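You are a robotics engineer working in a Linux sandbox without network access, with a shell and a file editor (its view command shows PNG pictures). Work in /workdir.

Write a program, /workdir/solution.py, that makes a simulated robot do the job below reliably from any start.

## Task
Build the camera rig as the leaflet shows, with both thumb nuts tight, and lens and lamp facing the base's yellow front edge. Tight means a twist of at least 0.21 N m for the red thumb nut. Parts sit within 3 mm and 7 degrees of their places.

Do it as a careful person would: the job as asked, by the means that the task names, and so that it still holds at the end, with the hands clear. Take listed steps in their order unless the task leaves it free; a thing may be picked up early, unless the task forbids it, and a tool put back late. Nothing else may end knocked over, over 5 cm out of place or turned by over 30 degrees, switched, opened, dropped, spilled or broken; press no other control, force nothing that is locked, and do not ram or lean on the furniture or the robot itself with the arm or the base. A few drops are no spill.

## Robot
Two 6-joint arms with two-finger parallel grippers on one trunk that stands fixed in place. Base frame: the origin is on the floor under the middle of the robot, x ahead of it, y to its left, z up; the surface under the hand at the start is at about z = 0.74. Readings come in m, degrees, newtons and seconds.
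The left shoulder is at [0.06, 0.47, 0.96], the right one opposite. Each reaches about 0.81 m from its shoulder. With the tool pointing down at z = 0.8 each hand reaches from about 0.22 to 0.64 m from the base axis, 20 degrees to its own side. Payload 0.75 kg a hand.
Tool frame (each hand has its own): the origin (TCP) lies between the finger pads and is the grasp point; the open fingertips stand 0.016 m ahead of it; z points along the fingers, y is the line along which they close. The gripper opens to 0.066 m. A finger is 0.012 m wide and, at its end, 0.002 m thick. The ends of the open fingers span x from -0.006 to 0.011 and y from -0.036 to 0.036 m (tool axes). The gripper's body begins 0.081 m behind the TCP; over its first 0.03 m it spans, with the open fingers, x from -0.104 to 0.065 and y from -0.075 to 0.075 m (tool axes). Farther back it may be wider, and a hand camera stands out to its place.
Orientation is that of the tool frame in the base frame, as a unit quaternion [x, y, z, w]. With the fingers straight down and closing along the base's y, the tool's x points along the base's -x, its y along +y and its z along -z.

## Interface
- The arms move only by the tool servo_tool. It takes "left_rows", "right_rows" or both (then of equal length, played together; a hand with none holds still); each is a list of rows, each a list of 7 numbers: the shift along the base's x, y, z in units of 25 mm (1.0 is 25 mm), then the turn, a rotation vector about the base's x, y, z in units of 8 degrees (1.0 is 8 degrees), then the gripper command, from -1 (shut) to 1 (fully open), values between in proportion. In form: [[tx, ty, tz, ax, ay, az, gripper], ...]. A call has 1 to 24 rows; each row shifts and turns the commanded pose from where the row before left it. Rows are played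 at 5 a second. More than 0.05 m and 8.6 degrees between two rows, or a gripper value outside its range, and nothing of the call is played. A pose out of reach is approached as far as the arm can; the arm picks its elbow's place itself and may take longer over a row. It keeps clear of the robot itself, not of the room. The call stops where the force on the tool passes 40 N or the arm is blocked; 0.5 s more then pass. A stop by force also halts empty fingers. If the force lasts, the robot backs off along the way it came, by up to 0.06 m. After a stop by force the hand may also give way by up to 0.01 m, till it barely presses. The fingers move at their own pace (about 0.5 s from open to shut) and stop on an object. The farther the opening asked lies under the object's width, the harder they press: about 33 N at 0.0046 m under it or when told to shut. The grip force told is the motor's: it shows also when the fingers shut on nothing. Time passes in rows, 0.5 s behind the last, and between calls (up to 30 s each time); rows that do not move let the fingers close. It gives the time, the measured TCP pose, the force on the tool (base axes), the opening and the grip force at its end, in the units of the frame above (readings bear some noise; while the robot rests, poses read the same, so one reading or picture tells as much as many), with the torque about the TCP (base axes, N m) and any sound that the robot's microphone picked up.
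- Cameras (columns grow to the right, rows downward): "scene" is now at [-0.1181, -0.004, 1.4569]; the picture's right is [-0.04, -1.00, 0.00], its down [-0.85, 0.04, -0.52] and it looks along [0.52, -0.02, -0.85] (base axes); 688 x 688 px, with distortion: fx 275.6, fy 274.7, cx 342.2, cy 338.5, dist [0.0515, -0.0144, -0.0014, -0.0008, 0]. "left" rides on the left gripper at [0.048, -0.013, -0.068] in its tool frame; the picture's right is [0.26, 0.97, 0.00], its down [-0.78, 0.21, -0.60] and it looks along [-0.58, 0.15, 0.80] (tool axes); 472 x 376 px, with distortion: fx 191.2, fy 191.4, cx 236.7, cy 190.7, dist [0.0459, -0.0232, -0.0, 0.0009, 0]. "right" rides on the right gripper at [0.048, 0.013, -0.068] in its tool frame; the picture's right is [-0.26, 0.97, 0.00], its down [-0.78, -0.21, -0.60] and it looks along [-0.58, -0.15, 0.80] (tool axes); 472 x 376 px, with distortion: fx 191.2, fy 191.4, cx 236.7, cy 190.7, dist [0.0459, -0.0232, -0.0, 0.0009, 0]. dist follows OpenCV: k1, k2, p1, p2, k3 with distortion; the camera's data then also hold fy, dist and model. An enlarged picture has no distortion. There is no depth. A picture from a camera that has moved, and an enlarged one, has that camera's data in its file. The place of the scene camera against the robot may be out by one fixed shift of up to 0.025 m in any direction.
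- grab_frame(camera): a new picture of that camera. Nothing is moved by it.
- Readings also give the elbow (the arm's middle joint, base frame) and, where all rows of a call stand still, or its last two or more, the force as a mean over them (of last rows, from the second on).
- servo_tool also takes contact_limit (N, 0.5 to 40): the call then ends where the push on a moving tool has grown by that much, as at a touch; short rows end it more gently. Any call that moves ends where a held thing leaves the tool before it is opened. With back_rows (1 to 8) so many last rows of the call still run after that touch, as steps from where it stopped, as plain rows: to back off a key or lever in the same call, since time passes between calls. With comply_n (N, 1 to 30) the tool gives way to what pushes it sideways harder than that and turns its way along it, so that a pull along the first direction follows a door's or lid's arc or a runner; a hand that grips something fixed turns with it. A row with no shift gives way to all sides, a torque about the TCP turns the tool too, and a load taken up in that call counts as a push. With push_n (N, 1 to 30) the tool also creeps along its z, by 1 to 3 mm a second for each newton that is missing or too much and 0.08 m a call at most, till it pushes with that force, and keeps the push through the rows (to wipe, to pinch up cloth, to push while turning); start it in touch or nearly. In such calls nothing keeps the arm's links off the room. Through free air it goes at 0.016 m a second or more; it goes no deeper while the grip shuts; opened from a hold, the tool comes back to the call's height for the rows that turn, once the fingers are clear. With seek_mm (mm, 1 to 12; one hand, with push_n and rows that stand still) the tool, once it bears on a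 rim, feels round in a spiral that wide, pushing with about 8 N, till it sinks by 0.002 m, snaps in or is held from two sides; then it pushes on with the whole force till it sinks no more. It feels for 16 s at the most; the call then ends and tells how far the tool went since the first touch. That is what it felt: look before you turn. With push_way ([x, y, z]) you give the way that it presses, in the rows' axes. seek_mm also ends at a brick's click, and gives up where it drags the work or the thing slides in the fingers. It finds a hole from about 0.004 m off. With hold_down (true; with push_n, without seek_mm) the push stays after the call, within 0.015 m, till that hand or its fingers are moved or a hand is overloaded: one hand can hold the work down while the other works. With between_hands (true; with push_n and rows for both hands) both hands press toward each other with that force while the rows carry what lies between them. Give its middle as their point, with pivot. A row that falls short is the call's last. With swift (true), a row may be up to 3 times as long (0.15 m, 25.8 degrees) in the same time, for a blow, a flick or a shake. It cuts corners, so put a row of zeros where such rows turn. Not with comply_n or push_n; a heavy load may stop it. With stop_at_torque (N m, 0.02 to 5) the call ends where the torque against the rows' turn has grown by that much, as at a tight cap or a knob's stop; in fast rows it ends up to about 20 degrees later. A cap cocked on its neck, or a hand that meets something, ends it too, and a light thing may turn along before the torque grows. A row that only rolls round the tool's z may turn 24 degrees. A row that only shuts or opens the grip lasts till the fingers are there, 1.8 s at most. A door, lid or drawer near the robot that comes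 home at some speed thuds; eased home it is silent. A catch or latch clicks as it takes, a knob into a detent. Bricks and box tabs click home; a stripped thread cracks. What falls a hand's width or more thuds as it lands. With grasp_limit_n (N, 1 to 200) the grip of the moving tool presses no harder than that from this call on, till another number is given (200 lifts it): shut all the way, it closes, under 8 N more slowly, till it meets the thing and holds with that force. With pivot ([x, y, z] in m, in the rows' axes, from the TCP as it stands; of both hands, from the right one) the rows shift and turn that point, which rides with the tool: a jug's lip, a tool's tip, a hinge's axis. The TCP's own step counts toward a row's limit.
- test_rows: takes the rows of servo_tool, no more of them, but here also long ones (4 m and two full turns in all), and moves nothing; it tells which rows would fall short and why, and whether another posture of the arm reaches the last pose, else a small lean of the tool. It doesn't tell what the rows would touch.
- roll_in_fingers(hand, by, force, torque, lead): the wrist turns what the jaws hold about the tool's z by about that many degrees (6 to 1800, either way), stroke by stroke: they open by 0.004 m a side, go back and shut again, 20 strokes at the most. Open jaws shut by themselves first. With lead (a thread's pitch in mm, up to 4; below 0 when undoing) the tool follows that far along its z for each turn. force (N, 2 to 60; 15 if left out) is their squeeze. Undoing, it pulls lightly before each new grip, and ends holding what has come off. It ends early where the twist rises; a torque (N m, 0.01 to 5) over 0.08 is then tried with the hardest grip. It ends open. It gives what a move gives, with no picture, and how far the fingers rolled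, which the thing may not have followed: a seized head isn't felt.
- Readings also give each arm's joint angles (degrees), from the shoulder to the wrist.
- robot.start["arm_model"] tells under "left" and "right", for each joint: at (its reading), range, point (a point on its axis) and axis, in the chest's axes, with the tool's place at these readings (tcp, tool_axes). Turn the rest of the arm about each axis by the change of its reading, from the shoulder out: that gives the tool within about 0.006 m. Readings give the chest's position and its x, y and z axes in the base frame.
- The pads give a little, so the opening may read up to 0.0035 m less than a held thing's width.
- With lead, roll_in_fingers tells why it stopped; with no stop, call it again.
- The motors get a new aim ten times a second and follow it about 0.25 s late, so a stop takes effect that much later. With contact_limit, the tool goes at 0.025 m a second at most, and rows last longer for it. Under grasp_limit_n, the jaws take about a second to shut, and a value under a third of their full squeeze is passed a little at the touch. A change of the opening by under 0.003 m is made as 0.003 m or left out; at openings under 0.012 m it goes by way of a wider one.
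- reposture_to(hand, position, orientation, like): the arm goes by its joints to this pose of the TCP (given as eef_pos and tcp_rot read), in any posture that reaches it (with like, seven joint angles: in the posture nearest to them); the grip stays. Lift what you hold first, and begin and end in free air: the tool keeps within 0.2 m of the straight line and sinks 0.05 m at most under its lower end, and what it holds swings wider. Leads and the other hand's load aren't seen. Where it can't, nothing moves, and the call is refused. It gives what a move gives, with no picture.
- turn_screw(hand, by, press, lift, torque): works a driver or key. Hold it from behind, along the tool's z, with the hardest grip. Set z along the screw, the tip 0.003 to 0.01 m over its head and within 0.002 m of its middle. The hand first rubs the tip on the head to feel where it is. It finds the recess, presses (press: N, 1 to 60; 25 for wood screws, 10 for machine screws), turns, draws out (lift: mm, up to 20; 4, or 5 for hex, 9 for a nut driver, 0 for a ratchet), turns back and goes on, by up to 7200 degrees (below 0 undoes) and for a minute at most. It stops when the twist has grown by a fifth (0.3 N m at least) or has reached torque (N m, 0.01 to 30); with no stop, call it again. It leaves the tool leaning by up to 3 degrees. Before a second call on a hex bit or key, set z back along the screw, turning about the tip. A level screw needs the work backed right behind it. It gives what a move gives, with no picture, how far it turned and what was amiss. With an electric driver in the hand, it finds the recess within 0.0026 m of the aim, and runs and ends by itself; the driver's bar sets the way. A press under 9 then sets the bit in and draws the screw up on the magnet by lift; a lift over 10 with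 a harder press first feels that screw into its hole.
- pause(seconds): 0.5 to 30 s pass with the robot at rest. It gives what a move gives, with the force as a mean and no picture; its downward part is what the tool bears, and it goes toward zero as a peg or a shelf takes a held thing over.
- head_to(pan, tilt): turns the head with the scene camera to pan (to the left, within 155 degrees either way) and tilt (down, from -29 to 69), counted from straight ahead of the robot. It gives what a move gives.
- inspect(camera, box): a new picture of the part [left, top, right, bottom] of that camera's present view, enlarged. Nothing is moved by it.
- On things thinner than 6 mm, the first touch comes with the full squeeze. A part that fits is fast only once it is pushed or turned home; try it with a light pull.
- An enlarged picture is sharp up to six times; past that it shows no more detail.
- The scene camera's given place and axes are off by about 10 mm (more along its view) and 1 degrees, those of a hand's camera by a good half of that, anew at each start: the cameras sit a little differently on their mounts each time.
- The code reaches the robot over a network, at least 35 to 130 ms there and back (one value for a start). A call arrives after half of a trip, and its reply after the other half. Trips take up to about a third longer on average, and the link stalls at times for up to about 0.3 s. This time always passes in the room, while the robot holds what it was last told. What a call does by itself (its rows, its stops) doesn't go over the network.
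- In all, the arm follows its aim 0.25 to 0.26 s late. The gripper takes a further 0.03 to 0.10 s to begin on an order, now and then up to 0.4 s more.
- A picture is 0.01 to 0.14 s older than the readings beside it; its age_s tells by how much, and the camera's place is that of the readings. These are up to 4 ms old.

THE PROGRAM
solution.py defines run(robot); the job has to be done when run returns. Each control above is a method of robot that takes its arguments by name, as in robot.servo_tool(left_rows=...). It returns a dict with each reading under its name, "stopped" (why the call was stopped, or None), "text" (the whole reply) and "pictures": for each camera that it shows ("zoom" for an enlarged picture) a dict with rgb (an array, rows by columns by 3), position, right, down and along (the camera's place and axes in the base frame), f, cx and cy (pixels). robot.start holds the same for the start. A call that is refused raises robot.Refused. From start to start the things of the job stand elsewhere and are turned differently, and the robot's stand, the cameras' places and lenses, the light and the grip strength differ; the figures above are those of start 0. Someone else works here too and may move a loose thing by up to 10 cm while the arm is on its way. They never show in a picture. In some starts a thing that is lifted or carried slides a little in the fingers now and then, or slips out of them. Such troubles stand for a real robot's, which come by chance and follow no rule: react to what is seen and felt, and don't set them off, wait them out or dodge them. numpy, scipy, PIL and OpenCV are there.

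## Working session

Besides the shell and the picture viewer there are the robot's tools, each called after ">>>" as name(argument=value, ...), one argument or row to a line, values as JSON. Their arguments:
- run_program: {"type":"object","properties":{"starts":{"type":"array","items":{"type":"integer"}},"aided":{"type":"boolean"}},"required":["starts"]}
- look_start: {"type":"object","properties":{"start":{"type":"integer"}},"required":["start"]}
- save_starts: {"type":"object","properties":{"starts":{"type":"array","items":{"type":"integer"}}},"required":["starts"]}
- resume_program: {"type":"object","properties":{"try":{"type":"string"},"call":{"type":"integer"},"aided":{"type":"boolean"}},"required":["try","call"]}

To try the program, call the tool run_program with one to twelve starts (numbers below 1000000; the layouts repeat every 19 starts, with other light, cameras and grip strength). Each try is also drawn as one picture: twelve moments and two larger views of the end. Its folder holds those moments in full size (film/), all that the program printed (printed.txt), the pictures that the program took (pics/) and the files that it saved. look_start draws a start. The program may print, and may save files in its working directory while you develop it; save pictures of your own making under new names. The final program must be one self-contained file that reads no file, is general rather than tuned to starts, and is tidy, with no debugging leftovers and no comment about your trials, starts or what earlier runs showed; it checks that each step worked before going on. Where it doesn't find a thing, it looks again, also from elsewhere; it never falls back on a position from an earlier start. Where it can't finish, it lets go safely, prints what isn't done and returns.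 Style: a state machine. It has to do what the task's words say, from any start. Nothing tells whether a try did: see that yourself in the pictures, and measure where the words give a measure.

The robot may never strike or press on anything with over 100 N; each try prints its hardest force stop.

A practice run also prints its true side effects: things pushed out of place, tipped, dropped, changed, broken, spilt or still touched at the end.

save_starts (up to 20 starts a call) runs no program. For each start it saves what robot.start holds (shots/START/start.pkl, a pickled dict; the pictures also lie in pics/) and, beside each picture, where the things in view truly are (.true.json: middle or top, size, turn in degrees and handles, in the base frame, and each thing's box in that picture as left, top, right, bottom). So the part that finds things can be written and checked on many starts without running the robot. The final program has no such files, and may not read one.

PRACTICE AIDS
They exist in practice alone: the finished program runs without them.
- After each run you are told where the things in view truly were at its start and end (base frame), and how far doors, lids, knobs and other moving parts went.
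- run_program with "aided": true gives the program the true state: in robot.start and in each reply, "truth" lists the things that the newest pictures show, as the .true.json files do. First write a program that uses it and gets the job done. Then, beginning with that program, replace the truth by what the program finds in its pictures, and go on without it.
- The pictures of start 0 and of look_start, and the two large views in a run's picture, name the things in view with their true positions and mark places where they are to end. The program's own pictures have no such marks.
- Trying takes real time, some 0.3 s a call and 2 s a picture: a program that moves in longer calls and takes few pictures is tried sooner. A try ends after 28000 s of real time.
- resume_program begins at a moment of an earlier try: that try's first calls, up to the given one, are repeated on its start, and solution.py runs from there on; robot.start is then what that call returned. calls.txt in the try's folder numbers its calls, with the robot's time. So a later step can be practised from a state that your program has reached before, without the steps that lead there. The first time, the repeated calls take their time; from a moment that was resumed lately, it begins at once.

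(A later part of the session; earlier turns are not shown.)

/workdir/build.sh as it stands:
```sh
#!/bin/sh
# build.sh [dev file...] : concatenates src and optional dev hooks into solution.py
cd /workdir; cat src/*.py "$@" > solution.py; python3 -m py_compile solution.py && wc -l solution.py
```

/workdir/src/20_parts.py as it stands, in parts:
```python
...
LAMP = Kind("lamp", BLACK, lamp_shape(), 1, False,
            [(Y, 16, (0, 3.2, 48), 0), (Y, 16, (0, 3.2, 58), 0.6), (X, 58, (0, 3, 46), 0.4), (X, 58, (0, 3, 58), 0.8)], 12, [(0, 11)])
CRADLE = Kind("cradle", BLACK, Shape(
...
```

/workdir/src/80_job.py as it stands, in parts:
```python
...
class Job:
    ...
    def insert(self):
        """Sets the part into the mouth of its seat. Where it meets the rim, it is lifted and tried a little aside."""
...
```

```bash
cd /workdir && cat src/40_arms.py dev/h_log.py dev/h_drop.py dev/sim.sh dev/brief.sh dev/drops.sh
```

```text
# ---------------------------------------------------------------- arms

UPPER_ARM, FOREARM, WRIST = np.array([0.06, 0, 0.3]), 0.3, 0.2
JOINT_LOW = np.array([-170, -95, 27, -165, 12, -170]) * DEG
JOINT_HIGH = np.array([170, 67, 165, 165, 122, 170]) * DEG
STIFFNESS = np.array([72, 240, 200, 55, 120, 20])
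WIDEST = 0.066
PAD = np.array([2.5, 0, 11]) * MM


def finger_shapes(side):
    """A finger's pointed end and its root; side is 1 or -1 along the tool's y."""
    def level(z, back, front, inner, outer):
        outline = np.array([[front, outer], [back, outer], [back, inner], [front, inner]]) * [1, side]
        return z, outline[::side]
    end = Piece([level(-33.4, -18.1, 18.2, 4.3, 22.9), level(15.5, -1.6, 8.7, 0, 0.6)], BLACK)
    root = Piece([level(-66, -19, 26, 7, 25), level(-58, -22, 29, 6.5, 25), level(-48, -21, 27, 5, 25),
                  level(-33, -18.5, 19, 3.8, 23.5)], BLACK)
    return Shape(end), Shape(root, block((32, 19, 16), (2, 16 * side, -82), BLACK))


FINGERS = {side: finger_shapes(side) for side in (-1, 1)}
PALM = Shape(block((48, 150, 30), (2, 0, -111), BLACK), block((64, 56, 110), (-4, 0, -222), BLACK),
             block((54, 48, 52), (-78, 0, -143), BLACK), block((30, 30, 25), (-42, 0, -135), BLACK),
             block((24, 30, 12), (36, 0, -90), BLACK))
HAND_CAMERA = Shape(block((18, 18, 20), (0, 0, -18), BLACK))
LINK = Shape(block((56, 60, 330), (0, 0, -15), BLACK))


def forward(q):
    """The tool's pose, from the shoulder, at these joint angles (one set, or a stack of them)."""
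    q = np.moveaxis(np.asarray(q), -1, 0)
    upper = rot_z(q[0]) @ rot_y(q[1])
    fore = upper @ rot_y(q[2])
    R = fore @ rot_z(q[3]) @ rot_y(q[4]) @ rot_z(q[5])
    return pose(upper @ UPPER_ARM + FOREARM * fore[..., 2] + WRIST * R[..., 2], R)


def backward(T):
    """The joint angles for a pose from the shoulder; out of reach, the arm is stretched toward it."""
    R = T[..., :3, :3]
    x, y, z = np.moveaxis(T[..., :3, 3] - WRIST * R[..., 2], -1, 0)
    upper, crook, out = norm(UPPER_ARM), np.arctan2(UPPER_ARM[0], UPPER_ARM[2]), np.hypot(x, y)
    bend = np.arccos(np.clip((out ** 2 + z ** 2 - upper ** 2 - FOREARM ** 2) / (2 * upper * FOREARM), -1, 1))
    pan = np.arctan2(y, x)
    lean = np.arctan2(out, z) - np.arctan2(FOREARM * np.sin(bend), upper + FOREARM * np.cos(bend)) - crook
    M = np.swapaxes(rot_z(pan) @ rot_y(lean + bend + crook), -1, -2) @ R
    return np.stack([pan, lean, bend + crook, np.arctan2(M[..., 1, 2], M[..., 0, 2]),
                     np.arccos(np.clip(M[..., 2, 2], -1, 1)), np.arctan2(M[..., 2, 1], -M[..., 2, 0])], axis=-1)


def jacobian(q):
    """How the tool shifts and turns with each joint."""
    T, moved = forward(q), forward(q + 1e-5 * np.eye(6))
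    return np.c_[moved[:, :3, 3] - T[:3, 3], rot_log(moved[:, :3, :3] @ T[:3, :3].T)].T / 1e-5


def leeway(q):
    """How far the joint that is nearest to the end of its useful range is from it."""
    return np.minimum(q - JOINT_LOW, JOINT_HIGH - q).min(axis=-1)


def camera_pose(picture):
    u, _, v = np.linalg.svd(np.c_[picture["right"], picture["down"], picture["along"]])
    return pose(picture["position"], u @ v)


class Lost(Exception):
    """A check has failed; the job goes back to looking."""


class Stopped(Lost):
    """The robot has ended a move by itself."""


class Arm:
    """One arm: it allows for the play of its joints and learns by sight where its hand truly is.

    q is what the motors read and aim is what they are told. error holds the joints' offsets, the
    shoulder's shift against the table, and a small rest that holds only near the present posture.
    """

    LOCAL_DOUBT = np.r_[[1.0 * MM] * 3, [0.3 * DEG] * 3]

    def __init__(self, robot, side):
        self.robot, self.side = robot, side
        self.shoulder = np.array(robot.start["arm_model"][side]["point"][1]) + robot.start["chest position"]
        self.hand = Body("hand", PALM)
        self.fingers = [Body("finger", FINGERS[s][0], parent=self.hand) for s in (-1, 1)]
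        self.camera = Body(side, HAND_CAMERA, parent=self.hand)
        self.links = [Body("link", LINK), Body("link", LINK)]
        roots = [Body("root", FINGERS[s][1], parent=finger) for s, finger in zip((-1, 1), self.fingers)]
        self.bodies = [self.hand, self.camera] + self.fingers + roots + self.links
        self.error = np.zeros(15)
        self.doubt = np.diag(np.r_[np.array([1.2, 0.6, 0.6, 2, 1.5, 2.5]) * DEG, 0.02, 0.02, 0.003, self.LOCAL_DOUBT] ** 2)
        self.lag = np.c_[np.zeros(6), [0.3, 0.26, 0.2, 0.1, 0.08, 0.2], [0, 2.3, 1.9, 0, 1.9, 0]] * DEG
        self.lag_doubt = np.tile(np.diag([0.1, 0.06, 1.0]) ** 2 * DEG ** 2, (6, 1, 1))
        self.q, self.opening, self.held = None, WIDEST, None
        self.read(robot.start)
        self.aim, self.aim_known = self.q.copy(), False
        self.mount = inv(shifted(forward(self.q), self.shoulder)) @ camera_pose(robot.start["pictures"][side])
        self.camera.local = self.mount

    # What is known of the arm

    def read(self, reply):
        self.angles = list(reply[self.side + "_joint angles"])
        q = np.delete(self.angles, 2) * DEG
        q *= [-1, 1, 1, -1, 1, -1] if self.side == "left" else 1
        if self.q is not None:
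            keep = np.r_[np.ones(9), np.full(6, np.exp(-norm(q - self.q) / 0.8))]
            self.error *= keep
            self.doubt = self.doubt * np.outer(keep, keep) + np.diag((1 - keep ** 2) * np.r_[np.zeros(9), self.LOCAL_DOUBT] ** 2)
        self.q, self.width, self.twist = q, reply[self.side + "_width"], reply[self.side + "_wrist_torque"][2]
        for side, finger in zip((-1, 1), self.fingers):
            finger.local = pose((0, side * self.width / 2, 0))
        R = Rotation.from_quat(reply[self.side + "_tcp_rot"]).as_matrix()
        self.read_pose(pose(reply[self.side + "_eef_pos"], R), 0.03 * DEG)

    def read_pose(self, T, doubt):
        """Sharpens the joint angles, which may be out by doubt, with a reading of the tool's pose."""
        scale = np.r_[[0.1 * MM] * 3, [0.04 * DEG] * 3]
        J = jacobian(self.q) / scale[:, None]
        miss = difference(shifted(T, -self.shoulder), forward(self.q)) / scale
        self.q = self.q + np.linalg.solve(J.T @ J + np.eye(6) / doubt ** 2, J.T @ miss)
        self.place_bodies()

    def place_bodies(self):
        self.hand.local = self.pose_at(self.q)
        q, shoulder = self.q + self.error[:6], self.shoulder + self.error[6:9]
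        upper = rot_z(q[0]) @ rot_y(q[1])
        self.links[0].local = pose(shoulder, upper)
        self.links[1].local = pose(shoulder + upper @ UPPER_ARM, upper @ rot_y(q[2]))

    def pose_at(self, q):
        """Where the hand truly is when the motors read q."""
        T = forward(q + self.error[:6])
        return pose(T[..., :3, 3] + self.shoulder + self.error[6:9] + self.error[9:12], rot_exp(self.error[12:]) @ T[..., :3, :3])

    def joints_for(self, T):
        p = T[..., :3, 3] - self.shoulder - self.error[6:9] - self.error[9:12]
        return backward(pose(p, rot_exp(-self.error[12:]) @ T[..., :3, :3])) - self.error[:6]

    def prior(self):
        self.doubt[9:, 9:] += np.diag((0.3 * self.LOCAL_DOUBT) ** 2)
        J = self._effect()
        return Prior(self.hand, covariance=J @ self.doubt @ J.T)

    def learn(self, covariance):
        """Takes in the pose that a fit has given the hand."""
        J, seen = self._effect(), self.hand.local
        before = J @ self.doubt @ J.T
        gain = self.doubt @ J.T @ np.linalg.inv(before)
        self.doubt = self.doubt - gain @ (before - covariance) @ gain.T
        for _ in range(3):
            self.error = self.error + gain @ difference(seen, self.pose_at(self.q))
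        self.place_bodies()

    def _effect(self):
        return np.c_[jacobian(self.q + self.error[:6]), np.eye(6, 3), np.eye(6)]

    # Moving

    def drive(self, path, touching=False, **options):
        """Plays joint angles, one set for each row. A joint that has next to no way to go keeps its aim."""
        steps = np.diff(np.vstack([self.q, path]), axis=0)
        moving = np.abs(path - self.q).max(axis=0) > 0.04 * DEG
        causes = np.array([self._lag_causes(q, step) for q, step in zip(path, steps)])
        aims = np.where(moving, path + dot(causes, self.lag), self.aim)
        if len(path) > 1:
            aims = np.vstack([np.where(moving, aims[0] - steps[0], self.aim), aims])
        self.play(np.vstack([aims, aims[-1]]), **options)
        self.lag_doubt[:, 0, 0] += (0.04 * DEG) ** 2 + (0.002 * norm(steps.sum(axis=0))) ** 2
        if not touching:
            spread = dot(self.lag_doubt, causes[-1][:, None])
            gain = spread * (moving / (dot(spread, causes[-1]) + (0.08 * DEG) ** 2))[:, None]
            self.lag += gain * np.clip(self.aim - self.q - dot(causes[-1], self.lag), -0.7 * DEG, 0.7 * DEG)[:, None]
            self.lag[:, 1] = np.clip(self.lag[:, 1], 0.03 * DEG, 0.6 * DEG)
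            self.lag_doubt -= gain[:, :, None] * spread[:, None]

    @staticmethod
    def _lag_causes(q, step):
        """A joint rests behind its aim by a drift, by a play that grows with its load, and by the hand's weight."""
        J = jacobian(q)
        lever = J[2] + np.cross(J[3:].T, forward(q)[:3, :3] @ [-0.02, 0, -0.11])[:, 2]
        return np.c_[np.ones(6), np.sign(step) * (1 + 4 * np.abs(lever)), lever]

    def slack_aim(self):
        """The aim that holds the arm where it is, with no push."""
        return self.q + dot(self._lag_causes(self.q, np.zeros(6)), self.lag)

    def play(self, aims, **options):
        poses = forward(np.vstack([self.aim, aims]))
        rows = []
        for before, after in zip(poses, poses[1:]):
            step = difference(after, before)
            count = int(max(norm(step[:3]) / 0.048, norm(step[3:]) / (8.4 * DEG))) + 1
            rows += [np.r_[step[:3] / 0.025 / count, step[3:] / (8 * DEG) / count, self.opening / 0.033 - 1].tolist()] * count
        for first in range(0, len(rows), 24):
            reply = self.robot.servo_tool(**{self.side + "_rows": rows[first:first + 24]}, **options)
            self.read(reply)
            if reply["stopped"]:
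                self.aim, self.aim_known = self.slack_aim(), False
                self.lag_doubt[:, 0, 0] += (0.6 * DEG) ** 2
                raise Stopped(f"the {self.side} arm was stopped: {reply['stopped']}")
            if "out of reach" in reply["text"]:
                self.regain_aim()
                raise Stopped(f"the {self.side} arm cannot reach there")
        self.aim = aims[-1].copy()

    def regain_aim(self):
        """Sets the aim outright, after the robot has moved it by itself."""
        self.lag[:, 0] = 0
        self.aim, self.aim_known = self.slack_aim(), False
        T = shifted(forward(self.aim), self.shoulder)
        with contextlib.suppress(self.robot.Refused):
            self.read(self.robot.reposture_to(hand=self.side, position=T[:3, 3].tolist(), like=self.angles,
                                              orientation=Rotation.from_matrix(T[:3, :3]).as_quat().tolist()))
            self.aim_known = True

    def swing(self, way):
        """Goes through these joint angles at a brisk pace, easing in and out."""
        way = np.vstack([self.q, way])
        poses = forward(way)
        steps = np.array([difference(b, a) for a, b in zip(poses, poses[1:])])
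        rows = np.max([norm(steps[:, :3]) / 0.03, norm(steps[:, 3:]) / (6 * DEG), np.abs(np.diff(way, axis=0)).max(axis=1) / (7 * DEG)], axis=0)
        clock = np.r_[0, np.cumsum(rows + 1e-6)]
        count = int(clock[-1]) + 3
        speed = np.minimum(np.minimum(np.arange(1, count + 1), np.arange(count, 0, -1) - 0.5), 2.5)
        marks = clock[-1] * np.cumsum(speed) / speed.sum()
        self.drive(np.array([np.interp(marks, clock, joint) for joint in way.T]).T)

    def slide(self, goal, pace=0.012, **options):
        """Takes the hand along a straight line, by pace metres a row."""
        start = self.hand.pose
        step = difference(goal, start)
        count = int(max(norm(step[:3]), 0.15 * norm(step[3:])) / pace) + 1
        path = self.joints_for(np.array([nudged(start, step * (k + 1) / count) for k in range(count)]))
        if leeway(path).min() < -9 * DEG or np.abs(np.diff(np.vstack([self.q, path]), axis=0)).max() > 40 * DEG:
            raise Lost(f"the {self.side} arm cannot reach there")
        self.drive(path, **options)

    def withdraw(self, goal):
        """Goes a short way toward the goal, as far as the joints let it."""
        self.drive(np.linspace(self.q, np.clip(self.joints_for(goal), JOINT_LOW - 5 * DEG, JOINT_HIGH + 5 * DEG), 9)[1:], touching=True)

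    def miss(self, goal, point):
        """How far a point of the hand's frame has to shift, and the hand to turn, to be at the goal."""
        return np.r_[carry(goal, point) - carry(self.hand.pose, point), difference(goal, self.hand.pose)[3:]]

    def dipped(self, q, point, drop):
        """The joint angles at which a point of the hand is lower by drop. Only the shoulder bends, so the way is a sure one."""
        step = np.array([0, 0.01, 0, 0, 0, 0])
        return q + step * drop / (carry(self.pose_at(q), point) - carry(self.pose_at(q + step), point))[2]

    def dip(self, point, drop):
        self.drive(np.linspace(self.q, self.dipped(self.q, point, drop), int(drop / 0.003) + 2)[1:], touching=True)

    def settle(self, goal, point, tolerance, tries=5):
        """Brings the hand to the goal. The last bit is left to the wrist, whose steps are the finest."""
        for _ in range(tries):
            miss = self.miss(goal, point) / tolerance
            if np.abs(miss).max() < 1:
                return
            J = jacobian(self.q + self.error[:6])[:, 3:]
            J[:3] += np.cross(J[3:].T, self.hand.pose[:3, :3] @ point).T
            J /= tolerance[:, None]
            turn = np.linalg.lstsq(J, miss, rcond=None)[0]
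            if np.abs(miss - J @ turn).max() < 0.8:
                self.drive((self.q + np.r_[0, 0, 0, turn])[None])
            else:
                self.slide(goal)

    def tow(self, goals):
        """Pulls a heavy thing through these poses of the hand, leading by as much as the arm trails.

        The hand bears some of the weight, which eases the pull.
        """
        path, easing = self.joints_for(goals), self.joints_for(shifted(goals, 0.008 * UP))
        lead, end = self.aim - self.q, goals[-1, :3, 3]
        way = unit(end - goals[0, :3, 3])
        for k in list(range(1, len(path), 2)) + [-1] * 4:
            if (end - self.hand.pose[:3, 3]) @ way < 4 * MM:
                break
            try:
                self.play(np.linspace(self.aim, easing[k] + lead, 6)[1:])
            except Stopped:
                return
            lead = np.clip(lead + 0.6 * (path[k] - self.q), -6 * DEG, 6 * DEG)

    def press(self, force, point):
        """Aims so that a point of the hand pushes straight down with this force; at zero, the arm is relaxed."""
        load = -force * np.r_[UP, np.cross(self.hand.pose[:3, :3] @ point, UP)]
        aim = self.slack_aim() + load @ jacobian(self.q) / STIFFNESS
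        self.play(np.linspace(self.aim, aim, 4)[[1, 2, 3, 3]])

    def roll(self, angle, **options):
        """Turns the last joint alone, to this angle."""
        count = int(abs(angle - self.aim[5]) / (8 * DEG)) + 1
        self.play(np.linspace(self.aim, np.r_[self.aim[:5], angle], count + 1)[1:], **options)

    def set_fingers(self, opening, **options):
        self.opening = min(opening, WIDEST)
        self.play(np.tile(self.aim, (3, 1)), **options)


import pickle,sys,time,os,traceback,io,builtins
np.set_printoptions(precision=1,suppress=True,linewidth=170,sign=' ')
U=np.r_[[1000]*3,[1/DEG]*3]
_NAMES={'base':'camera rig base','post':'square post','bar':'blue cross bar','cradle':'camera cradle','camera':'small camera','lamp':'small video lamp','filter':'amber lamp filter','microphone':'stick microphone','windscreen':'yellow windscreen','battery':'green battery pack','nut':'red thumb nut'}
def _v(a,p=1): return '['+' '.join(('%.*f'%(p,x)).replace('-0.0','0.0') for x in np.ravel(a))+']'
def _overlay(o,gamma=0.7):
    im=(255*(o.view.rgb/255.)**gamma).astype('uint8')
    for p,a in zip(o.pixels,o.agreement()):
        cv2.circle(im,tuple((p*16).astype(int).tolist()),14,(0,255,0) if a>0.4 else (255,0,255),-1,cv2.LINE_AA,4)
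    return im
class Spy:
    def __init__(s,robot): s._r=robot; s.start=robot.start; s.t=0; s.n=0; s.last=None; s.truth=[]; s.shift=0
    def __getattr__(s,k):
        if k=='Refused': return s._r.Refused
        f=getattr(s._r,k)
        def g(**kw):
            s.n+=1; r=f(**kw); s.t=r.get('time_s',s.t)
            if 'left_width' in r: s.last=r
            if k=='grab_frame' and r.get('truth'): s.truth=r['truth']
            odd=[l for l in r.get('text','').split('\n') if any(w in l.lower() for w in('sound','heard','thud','click','crack'))]
            if r.get('stopped') or odd: print('   !!',k,r.get('stopped'),odd)
            more=[l[:260] for l in r.get('text','').split('\n') if l and not l.startswith(('left_','right_','chest','head','time','stopped')) and 'joints allow' not in l]
            if k in('servo_tool','reposture_to') and more and not odd: print('   >>',more)
            return r
        return g
def _glob(): return {k:v for k,v in globals().items() if isinstance(v,(type,Kind,Shape,Body))}|{'F%d%d'%(s,i):FINGERS[s][i] for s in(-1,1) for i in(0,1)}
def dump(obj,path,spy):
    ids={id(v):k for k,v in _glob().items() if not isinstance(v,type) or v.__module__==__name__}; ids[id(spy)]='robot'
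    class P(pickle.Pickler):
        def persistent_id(s,o):
            if isinstance(o,View): return ('view',cv2.imencode('.png',o.rgb)[1].tobytes(),o.camera,o.f,*o.middle)
            return ids.get(id(o))
    P(open(path,'wb')).dump(obj)
def undump(path,spy):
    G=_glob(); G['robot']=spy
    class Q(pickle.Unpickler):
        def persistent_load(s,k):
            if isinstance(k,tuple): return View(k[2],cv2.imdecode(np.frombuffer(k[1],'uint8'),1),*k[3:])
            return G[k]
    return Q(open(path,'rb')).load()
def true_of(spy,part,shift=0):
    c=[t for t in spy.truth if t['name']==_NAMES.get(part.name)]
    return min(c,key=lambda t:norm(np.array(t['centre'])-part.centre-shift)) if c else None
def true_error(spy,job,part):
    b=job.bench.base; tb=true_of(spy,b)
    if tb: spy.shift=np.array(tb['centre'])-b.centre
    sh=getattr(spy,'shift',0); t=true_of(spy,part,sh)
    return '' if t is None else ' E%s t%d'%(_v((part.centre+sh-t['centre'])/MM,0),t['tilt'])
def instrument(robot,verbose=True):
    sys.stdout=open('out.txt','w',buffering=1); os.makedirs('looks',exist_ok=True); os.makedirs('ck',exist_ok=True)
    spy=Spy(robot); count=[0]; resume=open('/workdir/dev/resume.txt').read().split() if os.path.exists('/workdir/dev/resume.txt') else []
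    first=None
    if resume and robot.start['time_s']>1:
        job,first=undump('/workdir/runs/%s/ck/%s.pkl'%tuple(resume),spy); spy.n=int(resume[1]); first=getattr(Job,first).__name__
        for p,f in zip(job.bench.parts,Bench({}).parts): p.seat=pose(f.seat[:3,3],p.seat[:3,:3]); p.depth=f.depth
        spy.start=pickle.load(open('/workdir/shots/0/start.pkl','rb')); fresh=Job(spy)
        for o,f in [(job,fresh),(job.bench,fresh.bench)]+list(zip(job.bench.parts,fresh.bench.parts))+[(job.arms[k],fresh.arms[k]) for k in SIDES]:
            for k,v in f.__dict__.items(): o.__dict__.setdefault(k,v)
    else: job=Job(spy)
    reg=Sight.register
    def register(self,arm,views,part=None,*a,**k):
        h0=arm.hand.pose; p0=None if part is None else part.local.copy(); n=count[0]; count[0]+=1
        maps=job.cameras.maps; job.cameras.maps=None; ch=job.bench.chart; job.bench.chart=None
        dump((job,arm,views,part,a,k,spy.truth),'looks/%03d.pkl'%n,spy); job.cameras.maps=maps; job.bench.chart=ch
        fit=reg(self,arm,views,part,*a,**k)
        if not fit: print('  L%d nothing in view'%n); return fit
        ims=[_overlay(o) for o in fit]; ims=[m if m.shape[0]==376 else cv2.resize(m,(376,376),interpolation=cv2.INTER_AREA) for m in ims]
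        cv2.imwrite('looks/%03d.jpg'%n,np.hstack(ims)[:,:,::-1])
        d=difference(arm.hand.pose,h0)*U
        s='  L%d ag%.2f h%.1f/%.1f'%(n,np.concatenate([[0]]+[o.agreement() for o in fit]).mean(),norm(d[:3]),norm(d[3:]))
        if part is not None:
            d=difference(part.local,p0)*U
            s+=' s%.2f f%.2f d%.1f/%.1f'%(support(fit,part),firmness(fit,part),norm(d[:3]),norm(d[3:]))
            m=job.move
            if part.carrier and part.carrier.found and norm(part.astray()[:3])<0.07: d=part.astray()*U; s+=' off%s/%.1f'%(_v(d[:3]),norm(d[3:]))
            s+=true_error(spy,job,part)
        print(s); return fit
    Sight.register=register
    def wrapm(name):
        f=getattr(Arm,name)
        def g(self,goal,*a,**k):
            n0=spy.n; r=f(self,goal,*a,**k)
            if verbose and not (name=='slide' and depth[0]) and n0!=spy.n:
                m=self.miss(goal,PAD if self.held is None else self.held.local[:3,3])*U
                print('   %s%s %s/%.1f'%(name,spy.n-n0 if name=='settle' else '',_v(m[:3]),norm(m[3:]))+(' F%s'%_v(spy.last[self.side+'_wrist_force'],0) if k.get('touching') else ''))
            return r
        def h(self,goal,*a,**k):
            if name=='settle': depth[0]+=1
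            try: return g(self,goal,*a,**k)
            finally:
                if name=='settle': depth[0]-=1
        setattr(Arm,name,h)
    depth=[0]; wrapm('slide'); wrapm('settle')
    dp=Arm.dip
    def dip(self,p,drop):
        a=carry(self.hand.pose,p); dp(self,p,drop); print('   dip %.1f went%s F%s'%(drop/MM,_v((carry(self.hand.pose,p)-a)/MM),_v(spy.last[self.side+'_wrist_force'],0))+(' off%s'%_v(job.move.part.astray()[:3]/MM) if job.move.spot is None else ''))
    Arm.dip=dip
    sf=Arm.set_fingers
    def set_fingers(self,o,*a,**k):
        sf(self,o,*a,**k)
        if o<self.width or o==0: print('   grip %.1f %.0fN'%(self.width/MM,spy.last[self.side+'_finger_force']))
    Arm.set_fingers=set_fingers
    pl=Arm.play; LOG=open('plays.txt','w',buffering=1)
    def play(self,aims,**k):
        pl(self,aims,**k); r=spy.last; LOG.write(' '.join('%.5f'%x for x in np.r_[self.side=='left',self.aim,self.q,r[self.side+'_wrist_force'],r[self.side+'_wrist_torque']])+'\n')
    Arm.play=play
    pr=Arm.press
    def press(self,f,p):
        h=self.hand.pose; pr(self,f,p)
        if f: print('   press %d moved%s F%s'%(f,_v(difference(self.hand.pose,h)[:3]/MM),_v(spy.last[self.side+'_wrist_force'],0)))
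    Arm.press=press
    ro=Arm.roll
    def roll(self,a,**k):
        small=abs(a-self.aim[5])<3*DEG; ro(self,a,**k)
        if small or k: print('   roll %.1f T%.2f w%.1f'%(self.q[5]/DEG,self.twist,self.width/MM))
    Arm.roll=roll
    rc=Sight.recapture
    def recapture(self,views,part,c,e):
        T=part.pose; t=time.process_time(); n=len(part.rivals); rc(self,views,part,c,e); print('  recapture %s rivals %d+%d moved %.1f (%.1fs)'%(part.name,n,c,part.kind.apart(part.pose,T)/MM,time.process_time()-t))
    Sight.recapture=recapture
    sv=Sight.survey; ns=[0]
    def survey(self,*a,**k):
        B=self.bench; old={p:(p.pose if p.found else None) for p in [B.base]+B.trays+B.parts}; t=time.process_time(); got=[]; tl=self.tiles
        def tiles():
            got.extend(tl()); self.tiles=tl; del self.tiles
            maps=job.cameras.maps; job.cameras.maps=None; dump((job,got,spy.truth),'looks/S%d.pkl'%ns[0],spy); job.cameras.maps=maps; return got
        self.tiles=tiles
        try: sv(self,*a,**k)
        finally:
            cv2.imwrite('looks/S%d.jpg'%ns[0],np.hstack([_overlay(Outline(v,B.things,B.scene,4).match(3))[80:620] for v in got])[:,:,::-1])
            s=''
            for p,T in old.items():
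                if not p.found: s+=' NO %s'%p.name
                elif not p.seated and p.parent is None:
                    if T is not None and p.kind.apart(p.pose,T)>5*MM: s+=' %s moved %.0f'%(p.name,p.kind.apart(p.pose,T)/MM)
                    if p.rivals: s+=' %s+%d'%(p.name,len(p.rivals))
            print(' survey S%d%s (%.0fs)'%(ns[0],s,time.process_time()-t)); ns[0]+=1
    Sight.survey=survey
    db=Sight.doubtful
    def doubtful(self):
        ft=self._fit_things
        def f(*a):
            fit=ft(*a); del self._fit_things; cv2.imwrite('looks/final.jpg',_overlay(fit.outlines[0])[:,:,::-1]); cv2.imwrite('looks/final_raw.jpg',fit.outlines[0].view.rgb[:,:,::-1])
            print(' final '+' '.join('%s %.2f/%.1f/%.0f'%(p.name[:3],firmness(fit.outlines,p),norm(p.astray()[:3])/MM,norm(p.astray()[3:])/DEG) for p in self.bench.parts if p.seated)); return fit
        self._fit_things=f; return db(self)
    Sight.doubtful=doubtful
    st=Job.step
    def step(self,state):
        m=self.move; d=''; name=state.__name__
        if name in CKPT: dump((job,name),'ck/%d.pkl'%spy.n,spy)
        if m is not None and name in('pick','drag'):
            H0=m.grip; f_=lambda H:'%d%s'%(angle_between(H[:3,2],-UP)/DEG,'^' if H[2,0]>0.1 else '')
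            d='%s %s w%d c%.1f %s'%(m.part.name,m.arm.side,m.width/MM,m.cost,f_(H0))+('' if name=='drag' else '>'+f_(m.goal@inv(m.hold))+('' if m.spot is None else ' via %s'%_v(m.spot[:3,3]*100,0)))
        print('[%.0f #%d] %s %s'%(spy.t,spy.n,name,d))
        return st(self,state)
    Job.step=step
    return spy,job,getattr(job,first or 'prepare')
CKPT=('choose','tighten','insert','recover','check','carry')
def verdict(spy,job):
    spy.grab_frame(camera='scene'); B=job.bench; tb=true_of(spy,B.base)
    if not tb: return
    T=pose(np.array(tb['centre'])-[0,0,.015],rot_z(tb['yaw']*DEG)); out=[]
    for p in B.parts:
        c=carry(T@p.seat_on(B.base),p.shape.centre); ts=[t for t in spy.truth if t['name']==_NAMES[p.name]]
        if ts and p.seated:
            t=min(ts,key=lambda t:norm(t['centre']-c)); out.append('%s%s y%d t%d'%(p.name[:4],_v((t['centre']-c)@T[:3,:3]/MM),wrap((t['yaw']-tb['yaw'])*DEG)/DEG,t['tilt']))
    print('VERDICT base',tb['centre'],tb['yaw'],'|',' | '.join(out))
def run(robot):
    spy,job,state=instrument(robot)
    try: main(spy,job,state)
    except Exception: print(traceback.format_exc()[-2500:])
    verdict(spy,job)
    print('END t=%.0f calls=%d cpu=%.0f'%(spy.t,spy.n,time.process_time()))
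def main(spy,job,state):
    while state: state=job.step(state)


def main(spy,job,state):
    """dev only: drops parts on purpose to try the recovery; nuts are only started"""
    global PATIENCE; PATIENCE=5
    rng=np.random.default_rng(int(os.getcwd().split('start')[-1])); plan={}
    P=dict(battery=.6,post=.5,bar=.5,nut=.5)
    for p in job.bench.parts:
        if rng.random()<P.get(p.name,.8): plan[p]=float(np.clip(rng.uniform(-.15,1.2),0,1))
    sw=Arm.swing
    def swing(self,way):
        p=self.held
        if p not in plan: return sw(self,way)
        f=plan.pop(p); way=np.vstack([self.q,way]); c=np.r_[0,np.cumsum(norm(np.diff(self.pose_at(way)[:,:3,3],axis=0))+1e-6)]
        if f>0: sw(self,np.vstack([way[1:][c[1:]<f*c[-1]],[np.interp(f*c[-1],c,j) for j in way.T]]))
        print('FORCED DROP %s f=%.2f at %s'%(p.name,f,_v(p.centre*1000,0)))
        o=self.opening; self.set_fingers(self.width+0.014); self.opening=o; self.play(self.aim[None]); dropped.append(p)
        raise Stopped('forced drop')
    Arm.swing=swing; dropped=[]
    sv=Sight.survey
    def survey(self,*a,**k):
        if dropped:
            spy.grab_frame(camera='scene'); p=dropped.pop()
            print('   TRUTH',[(t['centre'],t['yaw'],t['tilt']) for t in spy.truth if t['name']==_NAMES[p.name]]); sv(self,*a,**k)
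            print('   FOUND',p.found,'seated' if p.seated else '',_v(p.centre*1000,0),'t%d'%(angle_between(p.pose[:3,2],UP)/DEG),true_error(spy,job,p))
        else: sv(self,*a,**k)
    Sight.survey=survey
    def screw(job):
        job.move.part.tight=True; job.let_go(); return job.verify
    Job.screw=screw
    while state:
        state=job.step(state)
        if state==job.finish and not job.checks and job.part.kind not in(BASE,POST,BAR):
            print('GIVEN UP',job.part.name); job.step(state); job.move=None
            job.bench.parts=[p for p in job.bench.parts if p is not job.part and p.carrier is not job.part]; state=job.choose
#!/bin/sh
cd /workdir/dev; (python3 t_sim.py $1 $2 0 1 2 3 4 5 6 7 8 > /tmp/s1.txt 2>&1 & python3 t_sim.py $1 $2 9 10 11 12 13 14 15 16 17 18 > /tmp/s2.txt 2>&1; wait); cat /tmp/s1.txt /tmp/s2.txt | cut -c1-300
#!/bin/sh
# brief.sh RUNDIR : states and troubles only
grep -vE "^   (slide|settle|grip|roll)|^  L|\] (choose|screw|carry|verify|push_home|start_thread|tighten)" $1/out.txt | cut -c1-${2:-330}
#!/bin/sh
# drops.sh RUNDIR : the outcome of forced drops
grep -vE "^   (slide|settle|grip|roll|dip|press)|^  L|recapture|^ final|^ survey|forced drop|\] (choose|screw|carry|verify|push_home|start_thread|tighten|recover|insert|lay_down|prepare|locate|drag|check|finish|report)|VERDICT|heard: (thud|click)" $1/out.txt | sed -e 's/FORCED DROP/DROP/' -e 's/^\[[0-9]* #\([0-9]*\)\]/#\1/' -e 's/   TRUTH/ T/' -e 's/   FOUND/ F/' | cut -c1-150 | awk '{ if ($0 ~ /^#[0-9]+ pick/ && p !~ /^(DROP| T| F|the|no )/ ) printf "\n%s",$0; else printf " | %s",$0; p=$0 } END {print ""}'
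```

```bash
cd /workdir && python3 - <<'E'
import sys
sys.path.insert(0,'/tmp'); from ed import sub
sub('20_parts.py','''[(Y, 16, (0, 3.2, 48), 0), (Y, 16, (0, 3.2, 58), 0.6), (X, 58, (0, 3, 46), 0.4), (X, 58, (0, 3, 58), 0.8)], 12, [(0, 11)])''',
'''[(Y, 16, (0, 3.2, 48), 0), (Y, 16, (0, 3.2, 58), 0.6), (X, 58, (0, 3, 46), 1.5), (X, 58, (0, 3, 58), 2)], 12, [(0, 11)])''')
E
rm -rf /tmp/src_v7; cp -r src /tmp/src_v7; ./build.sh; timeout 560 dev/sim.sh
```

```text
2413 solution.py
0 431,-21,161 L65>375,8,147 c6.3 | bat:r0.1(0>0)via32,1,79 c6.0 | nut:l0.5(14>15)via38,-3,84 lam:l0.3(14>14)via29,-7,74 mic:r0.2(15>15)via42,-60,75 mic:r2.5(30^>60) fil:l1.9(44>45)  64s
1 458,-84,-15 R72>395,-109,-28 R70>334,-55,-11 c3.5 | nut:l0.2(0>0)via31,-2,84  27s
2 514,-8,-93 R160>356,-5,-93 L53>310,47,-100 c1.4 | cra:r2.2(28>28)via45,-51,74 cra:r2.4(61>0) mic:r2.2(30^>60)  40s
3 543,16,-161 L77>481,-9,-131 L69>413,14,-115 L60>354,-25,-98 c2.9 | nut:l0.2(0>0)via38,0,84 cra:r3.2(48>0)via47,-47,77 cra:r2.4(59>30^) mic:r2.3(30^>60)  33s
4 504,3,-175 L140>366,52,-129 c1.6 | cra:r2.3(61>0)via47,-55,74  34s
5 439,-69,-2 R95>347,-35,-48 c3.6 | nut:l0.3(0>0)via35,0,84  22s
6 448,-89,-106 R90>371,-105,-102 R66>327,-48,-49 c3.6 | nut:l0.3(0>0)via33,0,84 cra:r6.0(40^>90)  32s
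7 512,-39,-97 R160>353,-15,-98 c3.6 | nut:l0.6(15>15)via37,-4,84 cra:r2.2(28>28)via43,-56,74 cra:r2.3(61>0)  41s
8 461,-7,-71 R106>340,-17,-103 c2.7 | nut:l0.2(0>0)via37,0,84 cra:r1.9(15>43)via46,-52,74 cra:r2.2(61>0) mic:r3.3(0>90)  39s
9 430,-41,-118 L100>336,8,-121 c2.3 |  22s
10 456,-150,-12 R98>369,-96,-20 R14>356,-94,-26 c3.9 | nut:l0.4(15>15)via34,-5,84  22s
11 459,33,163 L112>360,97,-149 c1.6 | bat:r1.7(30>30) cra:r5.2(28>90) mic:r3.0(0>90)  34s
12 482,1,-96 R139>344,-11,-96 R97>301,85,-92 c1.1 | cra:r4.4(54>54)via43,-52,74 mic:r2.6(15^>75)  45s
13 458,-56,-140 R121>356,-112,-103 R136>303,24,-89 c2.1 | nut:l0.4(15>15)via33,5,84 cra:r2.3(61>0)  27s
14 455,-148,-91 R110>381,-81,-56 R32>343,-62,-42 c3.3 | nut:l0.2(0>0)via34,-2,84 cra:r2.0(28>28)via44,-28,74 cra:r2.8(61>0)  42s
15 514,-13,135 L112>391,-41,169 L116>332,65,-174 c1.7 | bat:r0.2(14>15)via28,3,79 c0.9 |  30s
16 512,-77,-80 R160>347,-95,-78 R115>295,18,-92 c2.0 | nut:l0.2(0>0)via32,-1,84 cra:r2.8(31>31)via44,-56,74 cra:r2.3(61>0)  44s
17 434,-116,-66 R158>303,-44,-75 c3.0 | nut:l0.2(0>0)via32,0,84 mic:r2.4(15^>75)  27s
18 573,-91,-16 R140>430,-126,-42 R60>371,-83,-58 L39>364,-41,-57 c3.6 | nut:l0.3(0>0)via37,0,84 cra:r3.3(61>0) mic:r2.3(30^>60)  26s
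```

```bash
cd /workdir && ./build.sh dev/h_log.py
```

```text
2590 solution.py
```

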